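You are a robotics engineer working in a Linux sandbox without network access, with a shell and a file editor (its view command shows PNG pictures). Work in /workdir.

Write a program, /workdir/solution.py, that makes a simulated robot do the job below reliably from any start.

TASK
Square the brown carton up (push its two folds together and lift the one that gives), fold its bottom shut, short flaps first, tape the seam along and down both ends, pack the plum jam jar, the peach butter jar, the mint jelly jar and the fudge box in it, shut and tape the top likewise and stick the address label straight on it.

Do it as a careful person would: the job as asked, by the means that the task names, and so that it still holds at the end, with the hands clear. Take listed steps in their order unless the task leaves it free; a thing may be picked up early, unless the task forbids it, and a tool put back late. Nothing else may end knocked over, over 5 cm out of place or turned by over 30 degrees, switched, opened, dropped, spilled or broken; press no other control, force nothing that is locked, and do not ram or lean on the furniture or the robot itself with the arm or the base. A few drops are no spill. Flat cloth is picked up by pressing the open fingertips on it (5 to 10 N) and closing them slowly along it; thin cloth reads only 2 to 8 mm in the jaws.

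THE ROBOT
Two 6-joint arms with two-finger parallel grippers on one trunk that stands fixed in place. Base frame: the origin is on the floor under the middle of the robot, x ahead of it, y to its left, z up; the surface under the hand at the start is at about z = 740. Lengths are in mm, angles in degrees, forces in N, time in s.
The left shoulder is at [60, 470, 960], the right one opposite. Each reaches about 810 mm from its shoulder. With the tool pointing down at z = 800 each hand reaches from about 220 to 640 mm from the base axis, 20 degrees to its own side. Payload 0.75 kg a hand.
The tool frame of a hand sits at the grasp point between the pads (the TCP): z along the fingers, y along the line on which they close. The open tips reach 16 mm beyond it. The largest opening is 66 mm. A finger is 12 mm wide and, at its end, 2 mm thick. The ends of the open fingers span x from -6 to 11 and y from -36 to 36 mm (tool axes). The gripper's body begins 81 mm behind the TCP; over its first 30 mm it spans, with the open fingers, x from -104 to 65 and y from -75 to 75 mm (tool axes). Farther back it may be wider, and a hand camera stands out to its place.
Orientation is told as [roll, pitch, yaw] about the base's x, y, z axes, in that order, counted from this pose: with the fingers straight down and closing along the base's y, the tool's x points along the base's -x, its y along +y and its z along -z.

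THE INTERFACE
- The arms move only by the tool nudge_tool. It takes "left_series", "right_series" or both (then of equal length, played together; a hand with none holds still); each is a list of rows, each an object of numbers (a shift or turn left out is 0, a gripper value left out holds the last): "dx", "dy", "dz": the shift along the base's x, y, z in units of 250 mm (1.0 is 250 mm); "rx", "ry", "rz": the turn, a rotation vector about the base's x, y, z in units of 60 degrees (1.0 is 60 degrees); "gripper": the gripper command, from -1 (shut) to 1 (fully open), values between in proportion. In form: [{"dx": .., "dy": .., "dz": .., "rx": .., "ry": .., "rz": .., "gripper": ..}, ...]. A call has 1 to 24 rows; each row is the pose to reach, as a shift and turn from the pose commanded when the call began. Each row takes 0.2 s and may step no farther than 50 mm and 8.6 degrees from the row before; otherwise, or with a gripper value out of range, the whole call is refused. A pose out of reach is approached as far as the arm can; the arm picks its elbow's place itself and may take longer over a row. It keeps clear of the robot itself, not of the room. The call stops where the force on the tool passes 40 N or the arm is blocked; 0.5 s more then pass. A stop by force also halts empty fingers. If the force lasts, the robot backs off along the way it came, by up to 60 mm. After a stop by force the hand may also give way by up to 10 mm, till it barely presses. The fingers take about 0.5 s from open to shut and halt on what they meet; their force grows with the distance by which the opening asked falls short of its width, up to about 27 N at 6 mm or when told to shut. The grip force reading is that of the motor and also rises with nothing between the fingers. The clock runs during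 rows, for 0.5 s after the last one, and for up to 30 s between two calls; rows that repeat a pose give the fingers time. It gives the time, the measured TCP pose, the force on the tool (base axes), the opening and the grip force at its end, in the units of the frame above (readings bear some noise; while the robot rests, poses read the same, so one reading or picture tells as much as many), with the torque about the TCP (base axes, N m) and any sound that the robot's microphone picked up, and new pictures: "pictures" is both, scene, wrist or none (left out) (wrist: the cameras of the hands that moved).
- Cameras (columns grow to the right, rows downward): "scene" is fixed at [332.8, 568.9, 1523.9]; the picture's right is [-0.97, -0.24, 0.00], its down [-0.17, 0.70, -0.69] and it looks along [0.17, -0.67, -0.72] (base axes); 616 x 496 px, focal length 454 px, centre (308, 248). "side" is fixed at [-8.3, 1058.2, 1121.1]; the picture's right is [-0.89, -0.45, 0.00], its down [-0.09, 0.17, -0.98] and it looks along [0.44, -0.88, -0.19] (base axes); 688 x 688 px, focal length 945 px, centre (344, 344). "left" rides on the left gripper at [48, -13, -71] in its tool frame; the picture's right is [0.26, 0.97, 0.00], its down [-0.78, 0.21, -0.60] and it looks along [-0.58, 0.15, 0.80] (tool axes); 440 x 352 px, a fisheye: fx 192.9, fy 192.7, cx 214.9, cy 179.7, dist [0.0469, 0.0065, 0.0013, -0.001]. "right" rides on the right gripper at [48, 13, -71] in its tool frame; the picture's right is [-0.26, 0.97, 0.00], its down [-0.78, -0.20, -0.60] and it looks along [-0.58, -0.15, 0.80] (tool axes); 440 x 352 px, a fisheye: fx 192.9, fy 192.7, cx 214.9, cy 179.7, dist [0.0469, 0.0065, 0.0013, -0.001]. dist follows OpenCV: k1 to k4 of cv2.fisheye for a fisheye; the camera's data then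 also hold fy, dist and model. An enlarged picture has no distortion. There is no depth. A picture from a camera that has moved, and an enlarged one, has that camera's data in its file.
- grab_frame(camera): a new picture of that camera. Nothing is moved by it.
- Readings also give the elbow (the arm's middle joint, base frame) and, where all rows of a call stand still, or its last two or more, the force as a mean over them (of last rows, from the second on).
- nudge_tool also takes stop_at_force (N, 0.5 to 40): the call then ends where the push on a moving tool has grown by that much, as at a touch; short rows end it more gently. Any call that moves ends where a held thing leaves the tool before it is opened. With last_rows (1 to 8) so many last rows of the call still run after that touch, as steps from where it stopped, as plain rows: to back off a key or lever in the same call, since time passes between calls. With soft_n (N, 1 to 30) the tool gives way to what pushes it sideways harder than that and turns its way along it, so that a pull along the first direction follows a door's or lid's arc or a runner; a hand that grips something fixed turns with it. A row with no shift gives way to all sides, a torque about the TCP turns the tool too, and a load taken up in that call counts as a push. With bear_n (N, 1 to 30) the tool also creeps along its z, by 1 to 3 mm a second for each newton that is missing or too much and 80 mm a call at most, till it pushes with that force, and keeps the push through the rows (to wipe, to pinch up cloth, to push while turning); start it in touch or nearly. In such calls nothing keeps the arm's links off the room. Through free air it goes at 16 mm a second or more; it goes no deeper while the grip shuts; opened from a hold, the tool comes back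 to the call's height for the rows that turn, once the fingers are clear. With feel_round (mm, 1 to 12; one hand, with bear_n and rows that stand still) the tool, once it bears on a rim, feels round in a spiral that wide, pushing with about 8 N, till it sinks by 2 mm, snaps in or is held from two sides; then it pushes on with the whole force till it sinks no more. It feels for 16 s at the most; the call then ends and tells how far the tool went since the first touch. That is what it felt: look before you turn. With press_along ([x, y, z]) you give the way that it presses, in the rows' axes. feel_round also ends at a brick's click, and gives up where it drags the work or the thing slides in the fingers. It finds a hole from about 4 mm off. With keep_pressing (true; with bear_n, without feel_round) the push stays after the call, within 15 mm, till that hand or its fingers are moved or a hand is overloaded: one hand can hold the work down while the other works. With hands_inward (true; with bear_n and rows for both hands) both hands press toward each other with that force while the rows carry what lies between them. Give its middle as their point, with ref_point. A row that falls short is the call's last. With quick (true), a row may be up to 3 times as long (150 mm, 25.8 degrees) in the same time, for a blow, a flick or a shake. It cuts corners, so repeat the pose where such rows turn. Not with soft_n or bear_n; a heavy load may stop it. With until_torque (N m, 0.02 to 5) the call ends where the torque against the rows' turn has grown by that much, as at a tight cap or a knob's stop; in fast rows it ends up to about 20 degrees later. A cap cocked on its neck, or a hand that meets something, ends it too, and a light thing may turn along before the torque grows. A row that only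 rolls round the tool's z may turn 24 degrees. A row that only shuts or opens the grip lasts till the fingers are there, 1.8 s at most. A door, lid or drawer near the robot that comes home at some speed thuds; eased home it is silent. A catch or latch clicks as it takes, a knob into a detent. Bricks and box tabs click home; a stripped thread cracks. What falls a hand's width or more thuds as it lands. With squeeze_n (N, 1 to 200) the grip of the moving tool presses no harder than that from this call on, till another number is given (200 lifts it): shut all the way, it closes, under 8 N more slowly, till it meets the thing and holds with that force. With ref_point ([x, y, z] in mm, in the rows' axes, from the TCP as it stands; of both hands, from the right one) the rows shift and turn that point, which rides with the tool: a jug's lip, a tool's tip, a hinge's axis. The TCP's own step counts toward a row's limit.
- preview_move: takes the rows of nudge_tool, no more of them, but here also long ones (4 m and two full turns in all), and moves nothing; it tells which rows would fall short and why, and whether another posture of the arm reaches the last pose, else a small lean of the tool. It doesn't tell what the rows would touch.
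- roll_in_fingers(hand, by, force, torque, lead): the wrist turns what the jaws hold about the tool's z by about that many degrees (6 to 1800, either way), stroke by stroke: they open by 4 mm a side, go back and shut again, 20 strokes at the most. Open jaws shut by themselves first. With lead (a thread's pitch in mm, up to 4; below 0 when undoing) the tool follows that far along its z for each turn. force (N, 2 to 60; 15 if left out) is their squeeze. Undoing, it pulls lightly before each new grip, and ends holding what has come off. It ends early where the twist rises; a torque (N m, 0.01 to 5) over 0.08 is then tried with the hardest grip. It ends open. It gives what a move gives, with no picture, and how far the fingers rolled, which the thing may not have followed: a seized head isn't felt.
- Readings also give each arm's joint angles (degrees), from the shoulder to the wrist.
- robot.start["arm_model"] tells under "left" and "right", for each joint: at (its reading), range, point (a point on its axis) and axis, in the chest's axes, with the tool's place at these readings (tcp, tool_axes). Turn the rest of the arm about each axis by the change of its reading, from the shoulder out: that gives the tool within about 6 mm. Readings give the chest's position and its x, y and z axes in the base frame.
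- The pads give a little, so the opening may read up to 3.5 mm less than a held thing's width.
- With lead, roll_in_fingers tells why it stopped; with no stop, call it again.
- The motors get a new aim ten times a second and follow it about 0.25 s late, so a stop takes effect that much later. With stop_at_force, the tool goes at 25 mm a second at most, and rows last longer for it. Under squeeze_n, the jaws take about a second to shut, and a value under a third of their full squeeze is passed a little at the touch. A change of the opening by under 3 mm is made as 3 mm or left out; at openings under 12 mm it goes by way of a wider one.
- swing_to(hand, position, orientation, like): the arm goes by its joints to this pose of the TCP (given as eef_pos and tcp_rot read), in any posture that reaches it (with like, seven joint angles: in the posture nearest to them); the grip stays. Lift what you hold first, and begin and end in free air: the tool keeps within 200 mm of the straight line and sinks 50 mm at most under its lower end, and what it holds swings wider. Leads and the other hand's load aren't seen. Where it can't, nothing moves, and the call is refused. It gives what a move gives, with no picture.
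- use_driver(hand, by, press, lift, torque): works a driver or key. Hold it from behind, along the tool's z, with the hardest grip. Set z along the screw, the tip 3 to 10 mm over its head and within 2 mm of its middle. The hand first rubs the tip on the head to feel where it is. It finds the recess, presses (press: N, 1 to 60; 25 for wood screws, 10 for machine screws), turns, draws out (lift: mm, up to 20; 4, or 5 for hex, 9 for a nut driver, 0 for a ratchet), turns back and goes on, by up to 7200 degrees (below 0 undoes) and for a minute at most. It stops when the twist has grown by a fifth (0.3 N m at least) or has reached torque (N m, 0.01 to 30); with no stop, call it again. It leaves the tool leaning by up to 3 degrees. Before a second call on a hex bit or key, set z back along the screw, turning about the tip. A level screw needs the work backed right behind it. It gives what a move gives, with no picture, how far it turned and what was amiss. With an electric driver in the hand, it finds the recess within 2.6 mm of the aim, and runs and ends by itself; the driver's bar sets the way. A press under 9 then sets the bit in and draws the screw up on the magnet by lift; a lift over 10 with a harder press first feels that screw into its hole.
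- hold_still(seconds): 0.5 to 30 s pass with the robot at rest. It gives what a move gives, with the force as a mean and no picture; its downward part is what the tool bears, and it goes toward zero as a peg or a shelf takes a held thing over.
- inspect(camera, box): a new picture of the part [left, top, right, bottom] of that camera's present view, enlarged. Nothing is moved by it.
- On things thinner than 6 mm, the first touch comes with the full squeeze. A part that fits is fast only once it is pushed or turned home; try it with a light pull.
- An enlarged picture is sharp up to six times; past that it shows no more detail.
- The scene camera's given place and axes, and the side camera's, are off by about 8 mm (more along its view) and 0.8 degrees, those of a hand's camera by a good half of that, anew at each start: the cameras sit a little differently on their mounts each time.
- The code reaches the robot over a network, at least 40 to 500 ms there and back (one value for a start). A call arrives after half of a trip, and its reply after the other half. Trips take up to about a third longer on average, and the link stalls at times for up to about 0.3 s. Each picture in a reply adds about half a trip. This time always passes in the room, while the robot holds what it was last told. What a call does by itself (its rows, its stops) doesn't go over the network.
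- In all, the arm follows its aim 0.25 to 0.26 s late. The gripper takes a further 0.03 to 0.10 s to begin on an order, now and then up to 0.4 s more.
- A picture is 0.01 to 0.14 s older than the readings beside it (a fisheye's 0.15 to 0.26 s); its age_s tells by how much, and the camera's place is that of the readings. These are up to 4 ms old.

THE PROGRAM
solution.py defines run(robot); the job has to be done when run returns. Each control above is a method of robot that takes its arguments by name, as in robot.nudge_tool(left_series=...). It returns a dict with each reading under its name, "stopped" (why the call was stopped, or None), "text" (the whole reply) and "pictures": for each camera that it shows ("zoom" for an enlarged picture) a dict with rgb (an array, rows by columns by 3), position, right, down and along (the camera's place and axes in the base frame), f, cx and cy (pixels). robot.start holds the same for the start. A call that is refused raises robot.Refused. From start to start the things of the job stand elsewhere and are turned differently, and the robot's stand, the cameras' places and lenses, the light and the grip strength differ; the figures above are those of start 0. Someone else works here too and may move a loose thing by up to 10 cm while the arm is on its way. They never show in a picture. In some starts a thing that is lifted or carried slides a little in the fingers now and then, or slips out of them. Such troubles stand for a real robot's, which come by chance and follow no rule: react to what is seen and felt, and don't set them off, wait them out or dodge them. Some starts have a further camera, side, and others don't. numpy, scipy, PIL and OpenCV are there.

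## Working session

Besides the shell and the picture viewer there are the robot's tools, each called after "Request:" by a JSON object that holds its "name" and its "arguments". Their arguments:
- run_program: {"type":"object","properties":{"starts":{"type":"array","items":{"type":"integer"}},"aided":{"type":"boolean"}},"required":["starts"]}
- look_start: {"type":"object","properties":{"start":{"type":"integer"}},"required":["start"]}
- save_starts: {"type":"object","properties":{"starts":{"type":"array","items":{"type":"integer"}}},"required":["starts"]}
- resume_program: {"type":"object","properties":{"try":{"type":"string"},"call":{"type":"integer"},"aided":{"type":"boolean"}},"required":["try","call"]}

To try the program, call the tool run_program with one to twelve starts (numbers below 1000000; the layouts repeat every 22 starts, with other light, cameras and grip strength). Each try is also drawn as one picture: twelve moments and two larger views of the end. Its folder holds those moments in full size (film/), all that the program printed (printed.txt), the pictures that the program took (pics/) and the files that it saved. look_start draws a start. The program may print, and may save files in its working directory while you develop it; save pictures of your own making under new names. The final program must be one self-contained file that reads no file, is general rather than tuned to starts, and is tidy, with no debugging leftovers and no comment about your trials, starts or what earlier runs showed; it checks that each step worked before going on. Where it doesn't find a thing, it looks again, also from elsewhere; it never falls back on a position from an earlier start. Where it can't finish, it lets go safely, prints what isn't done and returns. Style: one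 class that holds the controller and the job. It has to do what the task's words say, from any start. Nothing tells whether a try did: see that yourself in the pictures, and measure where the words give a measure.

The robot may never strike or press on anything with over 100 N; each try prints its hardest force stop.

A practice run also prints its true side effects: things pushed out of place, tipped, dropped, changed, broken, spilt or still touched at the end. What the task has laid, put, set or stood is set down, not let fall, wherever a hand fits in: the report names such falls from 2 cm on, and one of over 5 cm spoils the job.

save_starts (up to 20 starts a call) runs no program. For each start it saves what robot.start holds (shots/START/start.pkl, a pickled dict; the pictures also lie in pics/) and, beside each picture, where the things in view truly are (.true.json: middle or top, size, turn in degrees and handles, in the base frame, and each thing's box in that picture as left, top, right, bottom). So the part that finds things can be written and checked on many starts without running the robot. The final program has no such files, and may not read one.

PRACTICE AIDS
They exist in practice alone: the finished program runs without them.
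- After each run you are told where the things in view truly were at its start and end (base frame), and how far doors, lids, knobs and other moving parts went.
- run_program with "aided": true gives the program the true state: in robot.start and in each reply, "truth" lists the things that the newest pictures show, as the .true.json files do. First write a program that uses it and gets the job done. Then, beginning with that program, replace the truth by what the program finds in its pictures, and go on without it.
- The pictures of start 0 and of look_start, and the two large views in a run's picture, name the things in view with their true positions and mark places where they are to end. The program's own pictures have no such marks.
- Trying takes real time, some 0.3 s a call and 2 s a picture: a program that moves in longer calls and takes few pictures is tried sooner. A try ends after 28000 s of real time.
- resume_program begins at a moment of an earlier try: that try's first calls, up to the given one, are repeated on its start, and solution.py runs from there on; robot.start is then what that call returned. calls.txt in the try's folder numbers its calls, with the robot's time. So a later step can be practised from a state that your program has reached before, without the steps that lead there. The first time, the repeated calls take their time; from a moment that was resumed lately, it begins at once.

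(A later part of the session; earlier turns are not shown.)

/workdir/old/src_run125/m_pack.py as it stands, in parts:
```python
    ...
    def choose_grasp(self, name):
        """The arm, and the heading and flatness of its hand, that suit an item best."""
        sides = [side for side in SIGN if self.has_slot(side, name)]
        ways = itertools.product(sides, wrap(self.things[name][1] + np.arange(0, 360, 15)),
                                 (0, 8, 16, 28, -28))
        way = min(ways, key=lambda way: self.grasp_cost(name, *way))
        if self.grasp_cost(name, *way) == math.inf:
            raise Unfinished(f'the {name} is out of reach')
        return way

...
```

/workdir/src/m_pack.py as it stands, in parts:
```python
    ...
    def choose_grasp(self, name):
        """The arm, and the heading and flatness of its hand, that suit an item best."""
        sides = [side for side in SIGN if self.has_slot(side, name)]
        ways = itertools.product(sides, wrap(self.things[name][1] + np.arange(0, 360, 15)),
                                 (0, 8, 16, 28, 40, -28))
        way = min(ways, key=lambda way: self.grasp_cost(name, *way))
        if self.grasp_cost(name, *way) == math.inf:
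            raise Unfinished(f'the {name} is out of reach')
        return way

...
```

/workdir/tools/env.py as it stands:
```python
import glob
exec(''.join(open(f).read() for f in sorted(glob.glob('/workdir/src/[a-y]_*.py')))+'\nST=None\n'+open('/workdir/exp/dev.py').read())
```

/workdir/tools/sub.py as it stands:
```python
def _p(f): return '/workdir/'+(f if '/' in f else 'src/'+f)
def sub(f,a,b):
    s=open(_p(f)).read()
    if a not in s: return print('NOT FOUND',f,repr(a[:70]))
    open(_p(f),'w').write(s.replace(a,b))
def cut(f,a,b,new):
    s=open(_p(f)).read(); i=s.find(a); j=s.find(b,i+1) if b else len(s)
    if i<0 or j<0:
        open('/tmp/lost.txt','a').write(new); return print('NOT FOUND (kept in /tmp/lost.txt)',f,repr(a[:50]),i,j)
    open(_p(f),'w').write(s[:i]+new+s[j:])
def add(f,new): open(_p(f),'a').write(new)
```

Request:
{"name": "run_program", "arguments": {"starts": [223,231], "aided": true}}

```text
start 223: the program ran to its end; ended at 341 s after 211 calls; force stops 0; side effects: none; picture: runs/127_start223/film.png
truly, at the start (base frame, mm): brown carton middle [419.0, 161.0, 742.0], turned -101.0 degrees; plum jam jar middle [563.0, 370.0, 773.0], turned 15.0 degrees; brown carton inside top [378.0, 169.0, 816.0], turned -101.0 degrees; peach butter jar middle [584.0, 476.0, 773.0], turned -104.0 degrees; mint jelly jar middle [501.0, -444.0, 773.0], turned -145.0 degrees; fudge box middle [684.0, -348.0, 760.0], turned -18.0 degrees; address label middle [407.0, 449.0, 815.0], turned -56.0 degrees; brown carton back bottom flap middle [309.0, 35.0, 751.0], turned to 0.0 degrees (shut 90.0, open 0.0); brown carton back wall middle [392.0, 19.0, 751.0], turned to 178.0 degrees (shut 90.0, open 0.0); brown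 carton left bottom flap middle [345.0, 204.0, 748.0], turned to 0.0 degrees (shut 90.0, open 0.0); red tape gun middle [439.0, -213.0, 769.0], turned 6.0 degrees; label feeder middle [428.0, 463.0, 777.0], turned -56.0 degrees; brown carton back top flap middle [476.0, 3.0, 751.0], turned to 0.0 degrees (shut 90.0, open 0.0); brown carton front bottom flap middle [336.0, 177.0, 742.0], turned to 0.0 degrees (shut 90.0, open 0.0); brown carton left wall middle [424.0, 189.0, 748.0], turned to 2.0 degrees (shut 90.0, open 0.0); brown carton left top flap middle [504.0, 173.0, 748.0], turned to 0.0 degrees (shut 90.0, open 0.0)
truly, at the end (base frame, mm): brown carton middle [419.0, 161.0, 742.0], turned -101.0 degrees; plum jam jar middle [563.0, 370.0, 773.0], turned 15.0 degrees; brown carton inside top [378.0, 169.0, 816.0], turned -101.0 degrees; peach butter jar middle [584.0, 476.0, 773.0], turned -104.0 degrees; mint jelly jar middle [501.0, -444.0, 773.0], turned -145.0 degrees; fudge box middle [723.0, -427.0, 760.0], turned 2.0 degrees; address label middle [407.0, 449.0, 815.0], turned -56.0 degrees; label feeder middle [428.0, 463.0, 777.0], turned -56.0 degrees
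truly, parts that move: brown carton back bottom flap turns from 90 (shut) to 0 (open) degrees: 0 at the start, 0 to 0 on the way, 0 at the end; brown carton back wall turns from 90 (shut) to 0 (open) degrees: 178 at the start, 178 to 178 on the way, 178 at the end; brown carton left bottom flap turns from 90 (shut) to 0 (open) degrees: 0 at the start, 0 to 0 on the way, 0 at the end; brown carton back top flap turns from 90 (shut) to 0 (open) degrees: 0 at the start, 0 to 0 on the way, 0 at the end; brown carton front bottom flap turns from 90 (shut) to 0 (open) degrees: 0 at the start, 0 to 0 on the way, 0 at the end; brown carton left wall turns from 90 (shut) to 0 (open) degrees: 2 at the start, 2 to 2 on the way, 2 at the end; brown carton left top flap turns from 90 (shut) to 0 (open) degrees: 0 at the start, 0 to 0 on the way, 0 at the end; brown carton front top flap turns from 90 (shut) to 0 (open) degrees: 0 at the start, 0 to 0 on the way, 0 at the end

start 231: the program ran to its end; ended at 344 s after 247 calls; force stops 0; side effects: none; picture: runs/127_start231/film.png
truly, at the start (base frame, mm): plum jam jar middle [597.0, 365.0, 773.0], turned -34.0 degrees; brown carton inside top [343.0, 65.0, 816.0], turned -79.0 degrees; peach butter jar middle [431.0, 476.0, 773.0], turned -103.0 degrees; mint jelly jar middle [459.0, -510.0, 773.0], turned 74.0 degrees; fudge box middle [681.0, -314.0, 760.0], turned 71.0 degrees; address label middle [359.0, 278.0, 815.0], turned -85.0 degrees; label feeder middle [385.0, 280.0, 777.0], turned -85.0 degrees; brown carton left wall middle [379.0, 100.0, 748.0], turned to 2.0 degrees (shut 90.0, open 0.0); brown carton left top flap middle [459.0, 115.0, 748.0], turned to 0.0 degrees (shut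 90.0, open 0.0); brown carton left bottom flap middle [299.0, 85.0, 748.0], turned to 0.0 degrees (shut 90.0, open 0.0); brown carton front top flap middle [468.0, 88.0, 742.0], turned to 0.0 degrees (shut 90.0, open 0.0); brown carton front bottom flap middle [301.0, 57.0, 742.0], turned to 0.0 degrees (shut 90.0, open 0.0); brown carton back bottom flap middle [327.0, -86.0, 751.0], turned to 0.0 degrees (shut 90.0, open 0.0); brown carton back wall middle [411.0, -70.0, 751.0], turned to 178.0 degrees (shut 90.0, open 0.0); brown carton back top flap middle [494.0, -54.0, 751.0], turned to 0.0 degrees (shut 90.0, open 0.0); red tape gun middle [439.0, -313.0, 769.0], turned 6.0 degrees
truly, at the end (base frame, mm): plum jam jar middle [817.0, 416.0, 773.0], turned 35.0 degrees; brown carton inside top [343.0, 65.0, 816.0], turned -79.0 degrees; peach butter jar middle [431.0, 476.0, 773.0], turned -103.0 degrees; mint jelly jar middle [459.0, -510.0, 773.0], turned 74.0 degrees; fudge box middle [683.0, -293.0, 760.0], turned 152.0 degrees; address label middle [359.0, 278.0, 815.0], turned -85.0 degrees; red tape gun middle [439.0, -313.0, 769.0], turned 6.0 degrees; leaflet middle [798.0, 23.0, 873.0], turned -70.0 degrees; brown carton back top flap middle [494.0, -54.0, 751.0], turned to 0.0 degrees (shut 90.0, open 0.0)
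truly, parts that move: brown carton left wall turns from 90 (shut) to 0 (open) degrees: 2 at the start, 2 to 2 on the way, 2 at the end; brown carton left top flap turns from 90 (shut) to 0 (open) degrees: 0 at the start, 0 to 0 on the way, 0 at the end; brown carton left bottom flap turns from 90 (shut) to 0 (open) degrees: 0 at the start, 0 to 0 on the way, 0 at the end; brown carton front top flap turns from 90 (shut) to 0 (open) degrees: 0 at the start, 0 to 0 on the way, 0 at the end; brown carton front bottom flap turns from 90 (shut) to 0 (open) degrees: 0 at the start, 0 to 0 on the way, 0 at the end; brown carton back bottom flap turns from 90 (shut) to 0 (open) degrees: 0 at the start, 0 to 0 on the way, 0 at the end; brown carton back wall turns from 90 (shut) to 0 (open) degrees: 178 at the start, 178 to 178 on the way, 178 at the end; brown carton back top flap turns from 90 (shut) to 0 (open) degrees: 0 at the start, 0 to 0 on the way, 0 at the end
```

```bash
cd /workdir && for s in 223 231; do grep -v "err \|^! seen\|^inliers\|^gauge" runs/127_start$s/log.txt | cut -c1-170; done
```

```text
! found brow 0.75 tape 0.72 addr 0.78 fudg 0.74 plum 0.87 peac 0.85 mint 0.92
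! come_to:1426 ['the right forearm leant on something, up to 8 N']
! come_to:1427 ['the right forearm leant on something, up to 10 N']
! look:582 ['the right forearm leant on something, up to 10 N']
! still_there:1044 ['the right forearm leant on something, up to 9 N']
! search:1070 ['the right forearm leant on something, up to 10 N']
! searched mint jelly jar 0.79 [ 0. -1. 0.] 0
! come_to:1426 ['the right forearm leant on something, up to 27 N', 'stopped (right hand): the arm was blocked; the commanded pose is now the measured one']
mint jelly jar FAILED Mishap('stopped (right hand): the arm was blocked; the commanded pose is now the measured one') tion.py", line 495, in swing_joints self.check_stop(
! back_off:577 ['the right forearm leant on something, up to 22 N', 'stopped in row 3 (right hand): the arm was blocked; the commanded pose is now the measured one']
! back_off:577 ['the right forearm leant on something, up to 28 N', 'stopped in row 5 (right hand): the arm was blocked (forearm on something outside); the commanded pose
! searched plum jam jar 0.8 [1. 0. 0.] 0
! searched plum jam jar 0.79 [0. 0. 0.] 0
! searched plum jam jar 0.8 [0. 0. 0.] 0
! searched plum jam jar 0.79 [0. 1. 0.] 0
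! searched plum jam jar 0.8 [ 0. -1. 0.] 0
! searched plum jam jar 0.8 [0. 0. 0.] 0
plum jam jar FAILED Mishap('the plum jam jar could not be got at') File "solution.py", line 2432, in job b.choose_grasp=choose; s,h,f=b.pick(name); del b.choose_grasp ~~~
! back_off:577 ['the right forearm leant on something, up to 20 N', 'stopped in row 3 (right hand): the arm was blocked; the commanded pose is now the measured one']
! limit right [ -23.4 49.3 45.5 52.6 127.6 -115.2]
! back_off:577 ['the right forearm leant on something, up to 27 N', 'stopped in row 4 (right hand): the arm was blocked (forearm on something outside); the commanded pose
picked fudge box -18.5 28 | l e[ 0 0 -1] F[0 0 0] o66 | r e[1 1 0] F[-3 -2 2] o44
! limit right [ 5.6 35.9 92.1 -183.5 3.8 173.5]
! singular right
! carry_over:1490 ["right hand out of reach, approached as far as the arm can: row 2 (row 2: the arm can't take that pose from thi"]
! limit right [ 5.6 46.2 91.2 -184.6 13.2 174.5]
! singular right
! limit right [ 5.6 47.8 87.6 -184.5 11.2 174.5]
! singular right
! limit right [ 5.6 73.7 39. -5.4 11. -4.6]
down | l e[0 0 0] F[0 0 0] o66 | r e[12 -4 59] F[-6 0 1] o44
fudge box FAILED Mishap('the fudge box did not get to its place') ~^^^^^^^^^^^^^^^^^^^^^^^^^^^^^^^^^^^^^^^^^^^^^^^^^^^^^^^^^^^^^^^^^^^^^^ f'the {name} did not get to its 
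! limit right [ 5.6 72. 40.2 -5.4 11.4 -4.6]
! singular right
! put_item_back:1590 ['right hand out of reach, approached as far as the arm can: row 10 (row 10: joint 4 at its end (1 is at the sho']
! limit right [ 6.1 54.6 79.9 -178.3 11.5 168.3]
! limit right [ 6.1 52.8 80.5 -174.6 11.7 167.2]
! limit right [ 6.1 52.8 80.5 -174.6 11.7 167.2]
! limit right [ 6.1 49.7 83.9 -174.7 12. 167.3]
! limit right [ 3.9 36.3 87.2 -177.8 1.8 169. ]
! singular right
! found brow 0.72 tape 0.71 addr 0.67 fudg 0.67 plum 0.82 peac 0.83 mint 0.95
! searched mint jelly jar 0.81 [0. 0. 0.] 0
! searched mint jelly jar 0.81 [0. 0. 0.] 0
! searched mint jelly jar 0.8 [0. 0. 0.] 0
! searched mint jelly jar 0.8 [0. 0. 0.] 0
! searched mint jelly jar 0.81 [0. 0. 0.] 0
! searched mint jelly jar 0.8 [0. 0. 0.] 0
mint jelly jar FAILED Mishap('the mint jelly jar could not be got at') ile "solution.py", line 2432, in job b.choose_grasp=choose; s,h,f=b.pick(name); del b.choose_grasp 
picked plum jam jar -75.0 40 | l e[ 1 0 -1] F[-5 0 2] o51 | r e[ 2 -1 1] F[-1 0 0] o66
! singular left
! limit left [ 3.8 70. 46.1 1.9 -3.7 -2. ]
! singular left
down | l e[-4 1 -5] F[-4 3 2] o51 | r e[ 3 -2 1] F[-1 0 0] o66
! limit left [ 3.8 70. 46.1 1.9 -3.7 -2. ]
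! singular left
! singular left
! searched plum jam jar 0.53 [-3. 2. 66.] 4
! searched plum jam jar 0.69 [-5. 1. 66.] 4
PLACED plum jam jar 760 [817.0, 416.0, 773.0] 0
plum jam jar FAILED Unfinished('the plum jam jar is out of reach') le "solution.py", line 1457, in pick side, heading, flatter = self.choose_grasp(name) ~~~~~~~~~~~~~~~~~
turned -33.5 | l e[1 0 1] F[-2 -1 -1] o66 | r e[ 1 2 -3] F[-5 -1 2] o45
picked fudge box -33.5 28 | l e[1 0 0] F[ 0 0 -1] o66 | r e[ 2 0 -1] F[-3 0 1] o44
! limit right [ 3.3 36.4 91.5 -177.7 6.4 177.8]
! singular right
! carry_over:1490 ["right hand out of reach, approached as far as the arm can: row 3 (row 3: the arm can't take that pose from thi"]
! limit right [ 3.3 46.7 90.5 -178.3 15.8 178.4]
! limit right [ 3.3 48.3 86.9 -178.2 13.8 178.4]
! singular right
! limit right [ 3.3 71.8 39.9 1.2 14.3 -1.1]
down | l e[ 2 0 -1] F[0 0 0] o66 | r e[-7 -1 16] F[-8 0 1] o44
fudge box FAILED Mishap('the fudge box did not get to its place') ~^^^^^^^^^^^^^^^^^^^^^^^^^^^^^^^^^^^^^^^^^^^^^^^^^^^^^^^^^^^^^^^^^^^^^^ f'the {name} did not get to its 
! limit right [ 3.3 70.6 40.6 1.2 14.7 -1.1]
! singular right
```

```bash
cd /workdir && python3 - <<'E'
exec(open('tools/sub.py').read())
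sub('m_pack.py',"(0, 8, 16, 28, 40, -28))","(0, 8, 16, 28, -28))")
E
grep -h "leant\|lean" runs/08[6-9]*/log.txt runs/10[67]*/log.txt runs/125*/log.txt | cut -c1-140 | sort | uniq -c | sort -rn | head; echo ---; grep -H "^  *! .*\['\|^! .*\['" runs/125*/log.txt | grep -v "crease\|heard: rip" | cut -c 15-170 | head -40; echo; grep -c "blocked" runs/125*/log.txt | tr '\n' ' '; ./st 125 | cut -c1-200
```

```text
      2 ! settle:468 ['the left wrist leant on something, up to 30 N', 'hardest press of base, trunk or arm so far: 33 N']
      1 ! take_hold:1994 ['the left wrist leant on something, up to 38 N', 'hardest press of base, trunk or arm so far: 33 N', 'stopped in row 5 (le
      1 ! take_hold:1994 ['the left wrist leant on something, up to 30 N', 'hardest press of base, trunk or arm so far: 33 N', 'stopped in row 5 (le
      1 ! take_hold:1992 ['the left wrist leant on something, up to 22 N']
      1 ! take_hold:1992 ['the left wrist leant on something, up to 21 N', 'hardest press of base, trunk or arm so far: 33 N']
      1 ! settle:468 ['the left wrist leant on something, up to 33 N', 'hardest press of base, trunk or arm so far: 33 N']
      1 ! settle:468 ['the left wrist leant on something, up to 32 N', 'hardest press of base, trunk or arm so far: 32 N']
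      1 ! search:1055 ['the right wrist leant on something, up to 4 N']
      1 ! search:1054 ['the right wrist leant on something, up to 7 N']
      1 ! back_off:572 ['the left wrist leant on something, up to 4 N', 'hardest press of base, trunk or arm so far: 33 N']
---
220/log.txt:! blocked ['right']
220/log.txt:! put_gun_back:1821 ['heard: thud, thud', 'stopped in row 13 (right hand): the held thing left the tool; the commanded pose is now the measured 
221/log.txt:! blocked ['right']
221/log.txt:! blocked ['right']
222/log.txt:! carry_over:1490 ['stopped in row 6 (left hand): the held thing left the tool; the commanded pose is now the measured one']
222/log.txt:! blocked ['left']
224/log.txt:! blocked ['right']
224/log.txt:! blocked ['left']
224/log.txt:! blocked ['right']
225/log.txt:! blocked ['right']
228/log.txt:! blocked ['right']
228/log.txt:! blocked ['right']
229/log.txt:! blocked ['right']
229/log.txt:! blocked ['right']

runs/125_start220/log.txt:1 runs/125_start221/log.txt:2 runs/125_start222/log.txt:1 runs/125_start223/log.txt:0 runs/125_start224/log.txt:3 runs/125_start225/log.txt:1 runs/125_start226/log.txt:0 runs/125_start227/log.txt:0 runs/125_start228/log.txt:2 runs/125_start229/log.txt:2 runs/125_start230/log.txt:0 runs/125_start231/log.txt:0 220 L0 bottom 284 dr1 ga1 cr1 se4 | bottom:blocked; bottom:the tape would not take; taped 5 7; bottom:thud; bottom:stopped in row 13 (right hand): the held thing left the tool; the ; bottom:FAILED Unf
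221 L1 THROUGH 948 dr1 ga1 cr1 se1 | taped 4 7; mint:blocked; fudge:blocked; taped 5 8; stuck 0.69 [ 1.9 31.3 0. ] -1.50000000
222 L2 fudge 825 dr1 ga1 cr1 se8 | taped 4 7; plum:stopped in row 6 (left hand): the held thing left the tool; the co; peach:blocked; fudge:FAILED Unfinished('the fudge box is out of reach') ['achieve
223 L3 THROUGH 1103 dr1 ga1 cr1 se1 | taped 5 8; taped 5 8; stuck 0.74 [ 2.6 28.5 0. ] -1.50000000
224 L4 THROUGH 958 dr1 ga1 cr1 se1 | bottom:blocked; taped 5 8; peach:blocked; mint:blocked; taped 5 8; stuck 0.72 [ 0.9 30.9 0. ] 0.0
225 L5 THROUGH 1102 dr2 ga1 cr1 se2 | bottom:blocked; taped 5 8; taped 4 7; stuck 0.72 [-2.7 27.4 0. ] 0.0
226 L6 THROUGH 948 dr1 ga1 cr1 se1 | taped 5 8; taped 5 8; stuck 0.72 [ 0. 28.6 0. ] 0.0
227 L7 THROUGH 1090 dr1 ga1 cr1 se1 | bottom:the tape would not take; taped 5 8; mint:the mint jelly jar did not get to its place; taped 4 7; stuck 0.71 [ 1.4 33.1 0. ] 0.0
228 L8 THROUGH 1051 dr2 ga2 cr1 se1 | taped 5 8; plum:blocked; top:blocked; taped 5 8; stuck 0.73 [-0.6 29.1 0. ] -7.10542735
229 L9 THROUGH 1048 dr1 ga1 cr1 se1 | taped 4 6; fudge:blocked; top:blocked; top:the tape would not take; taped 4 7; stuck 0.74 [ 4.5 29.9 0. ] 1.500000000
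230 L10 THROUGH 1128 dr2 ga2 cr1 se1 | taped 5 8; taped 5 8; stuck 0.74 [ 0.2 30.9 0. ] 0.0
231 L11 THROUGH 1009 dr2 ga2 cr1 se1 | taped 5 8; taped 5 8; stuck 0.67 [-2.1 25.5 0. ] 1.499999999
```

```bash
cd /workdir && ./lg 125 227 bottom 150 | sed -n 1,26p; echo ....; ./lg 125 229 top 150 | sed -n 1,26p; echo ...;  ./lg 125 227 mint 150 | sed -n 1,22p
```

```text
== bottom 283
! tape 0.08
pinched | l e[1 -2 -1] F[-2 0 1] o2 | r e[-2 -1 1] F[1 2 0] o66
turned | l e[1 -2 0] F[0 3 1] o2 | r e[-2 -1 1] F[2 2 0] o66
! carton inverted [399.4 -2. -25.2 2. ] [6. -3. 105. 99.] 0.91
err [0.2 2.1] 0.3 true [3. 0. 1. 100. 95.]
folded right | l e[6 3 -1] F[1 7 3] o2 | r e[2 2 10] F[-2 -4 11] o0
rolled | l e[3 3 -1] F[4 -2 0] o2 | r e[2 2 9] F[-2 -2 12] o0
hold | l e[3 -7 27] F[0 0 18] o0 | r e[1 -1 -3] F[2 3 0] o50
! carton inverted [404. 2.9 -24.2 0.7] [93. 91. 13. 92.] 0.87
err [-0. -0.7] 0.3 true [1. 84. 91. 100. 96.]
! seen tape gun 0.65 [0. -1.7 0. ] -1.5
! seen tape gun 0.63 [0. -1.7 0. ] 0.0
err [1.3 -2.2] -0
[150 55 84] p-0.8 e [-2 1 -6] F-5
! grip [40.6 -0.5 1.5] [-0.7 -4. 4.7] 0.58
[145 -45 84] p-0.4 e [-1 0 -6] F-2
[116 -45 84] p-0.3 e [1 -1 -2] F-6
[110 -45 84 20] p6.0 e [13 -5 -1] F-5
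[110 -32 84 20] p5.2 e [14 -5 -4] F-8
[110 -32 84 24] p6.7 e [14 -5 -3] F-6
[110 -20 84 24] p5.5 e [13 -5 -4] F-8
[110 -6 84 24] p6.0 e [13 -4 -4] F-8
[116 -6 84] p-0.4 e [2 -3 2] F-4
! grip [33.3 0.6 -0.7] [-0.2 -5.2 0.3] 0.51
[116 26 86] p-0.6 e [0 -1 -4] F-7
....
== top 699
! carton upright [406.3 0.2 -23.6 -0.3] [1. 0. -1. 1.] 0.8
err [1. 1.8] -0.3 true [-1. -1. -1. 0. 0.] plum[-59 -39 -60] peac[65 -41 -60] mint[-60 39 -60] fudg[7 26 -74]5
! tape 0.17
near | l e[2 -3 8] F[-6 4 12] o0 | r e[7 -3 4] F[-1 -6 4] o66
far | l e[2 -3 8] F[-5 4 11] o0 | r e[3 -1 5] F[-3 -7 5] o66
both | l e[4 -1 0] F[2 -4 0] o0 | r e[4 0 4] F[-3 -5 4] o66
folded left | l e[3 -7 17] F[1 -1 11] o0 | r e[4 1 3] F[-1 -4 5] o66
folded right | l e[4 -7 17] F[0 -2 14] o0 | r e[1 2 9] F[-3 -6 13] o0
hold | l e[4 -11 27] F[-4 3 16] o0 | r e[-3 4 -4] F[3 4 -1] o50
! carton upright [407.9 -3.1 -25.1 -0.9] [92. 93. 12. 90.] 0.89
err [0.8 0.3] 0.2 true [-1. 85. 90. 90. 90.] plum[-57 -40 -60] peac[66 -40 -60] mint[-59 39 -60] fudg[7 26 -74]5
! seen tape gun 0.63 [0. 5. 0.] 3.0
! seen tape gun 0.59 [0. -1.7 0. ] -1.5
err [-0.6 1.1] 1
[150 55 84] p-0.9 e [1 2 -9] F-4 rrrrrrrs
! grip [42.6 -0.7 -0.3] [0.1 -5.3 -1.3] 0.65
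[145 -45 84] p-0.5 e [0 2 -6] F-2 rrrrrrrs
! blocked ['right']
[116 -45 84] p-0.6 e [2 -1 -12] F-6
[110 -45 84 20] p5.8 e [11 -3 -9] F-8 r
[110 -32 84 20] p5.8 e [10 -3 -13] F-9 rsr
[110 -20 84 20] p5.8 e [9 -2 -13] F-9 rsr
[110 -6 84 20] p5.7 e [9 -2 -12] F-9 rsr
[116 -6 84] p-0.7 e [1 0 -8] F-3 rsr
! grip [35.4 -0.3 0.4] [-0.5 -4.2 -1.9] 0.65
...
== mint 712
! carton upright [405.8 -3.6 -23.2 -2.2] [3. -2. 1. 4.] 0.83
err [1. 1.4] -0.8 true [-3. 0. -1. 0. 0.] plum[-55 -33 -59]1 peac[61 -34 -60]
! seen mint jelly jar 0.79 [2. 3. 0.] 0
err [2.1 2.9]
! seen mint jelly jar 0.69 [0. 1. 0.] 0
err [2.1 2.9]
picked mint jelly jar -90.0 0 | l e[-1 1 1] F[1 -1 0] o66 | r e[-2 -1 -1] F[3 1 0] o51
in | l e[-2 1 3] F[1 -1 0] o66 | r e[1 -1 -1] F[0 2 0] o48
down | l e[-2 1 3] F[2 -1 0] o66 | r e[8 2 25] F[-2 -8 19] o48
! MISHAP the mint jelly jar did not get to its place
! carton upright [406.9 -2.4 -22.8 -1.5] [2. -4. 0. 3.] 0.82
err [2.3 1.1] -0.4 true [-3. -1. -1. 0. 0.] plum[-55 -33 -60] peac[62 -35 -60]
! seen mint jelly jar 0.79 [7. 2. 0.] 0
err [2.1 2. ]
! seen mint jelly jar 0.69 [1. 3. 0.] 0
err [2.1 2. ]
picked mint jelly jar -90.0 0 | l e[0 -1 -4] F[-1 1 0] o66 | r e[-1 0 0] F[2 0 0] o51
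in | l e[0 -1 -5] F[0 1 0] o66 | r e[-1 0 3] F[0 0 0] o51
down | l e[0 -1 -5] F[0 1 -1] o66 | r e[1 1 6] F[-1 -3 5] o51
== fudge 822
! carton upright [409.1 1.6 -23.4 -1.2] [3. -1. 2. 2.] 0.8
```

```bash
cd /workdir && python3 tools/dry.py 0 2 | cut -c1-150; ./mk Dev
```

```text
0 gap 415 awkward8 peac {}
2 gap 518 turnbox {}
```

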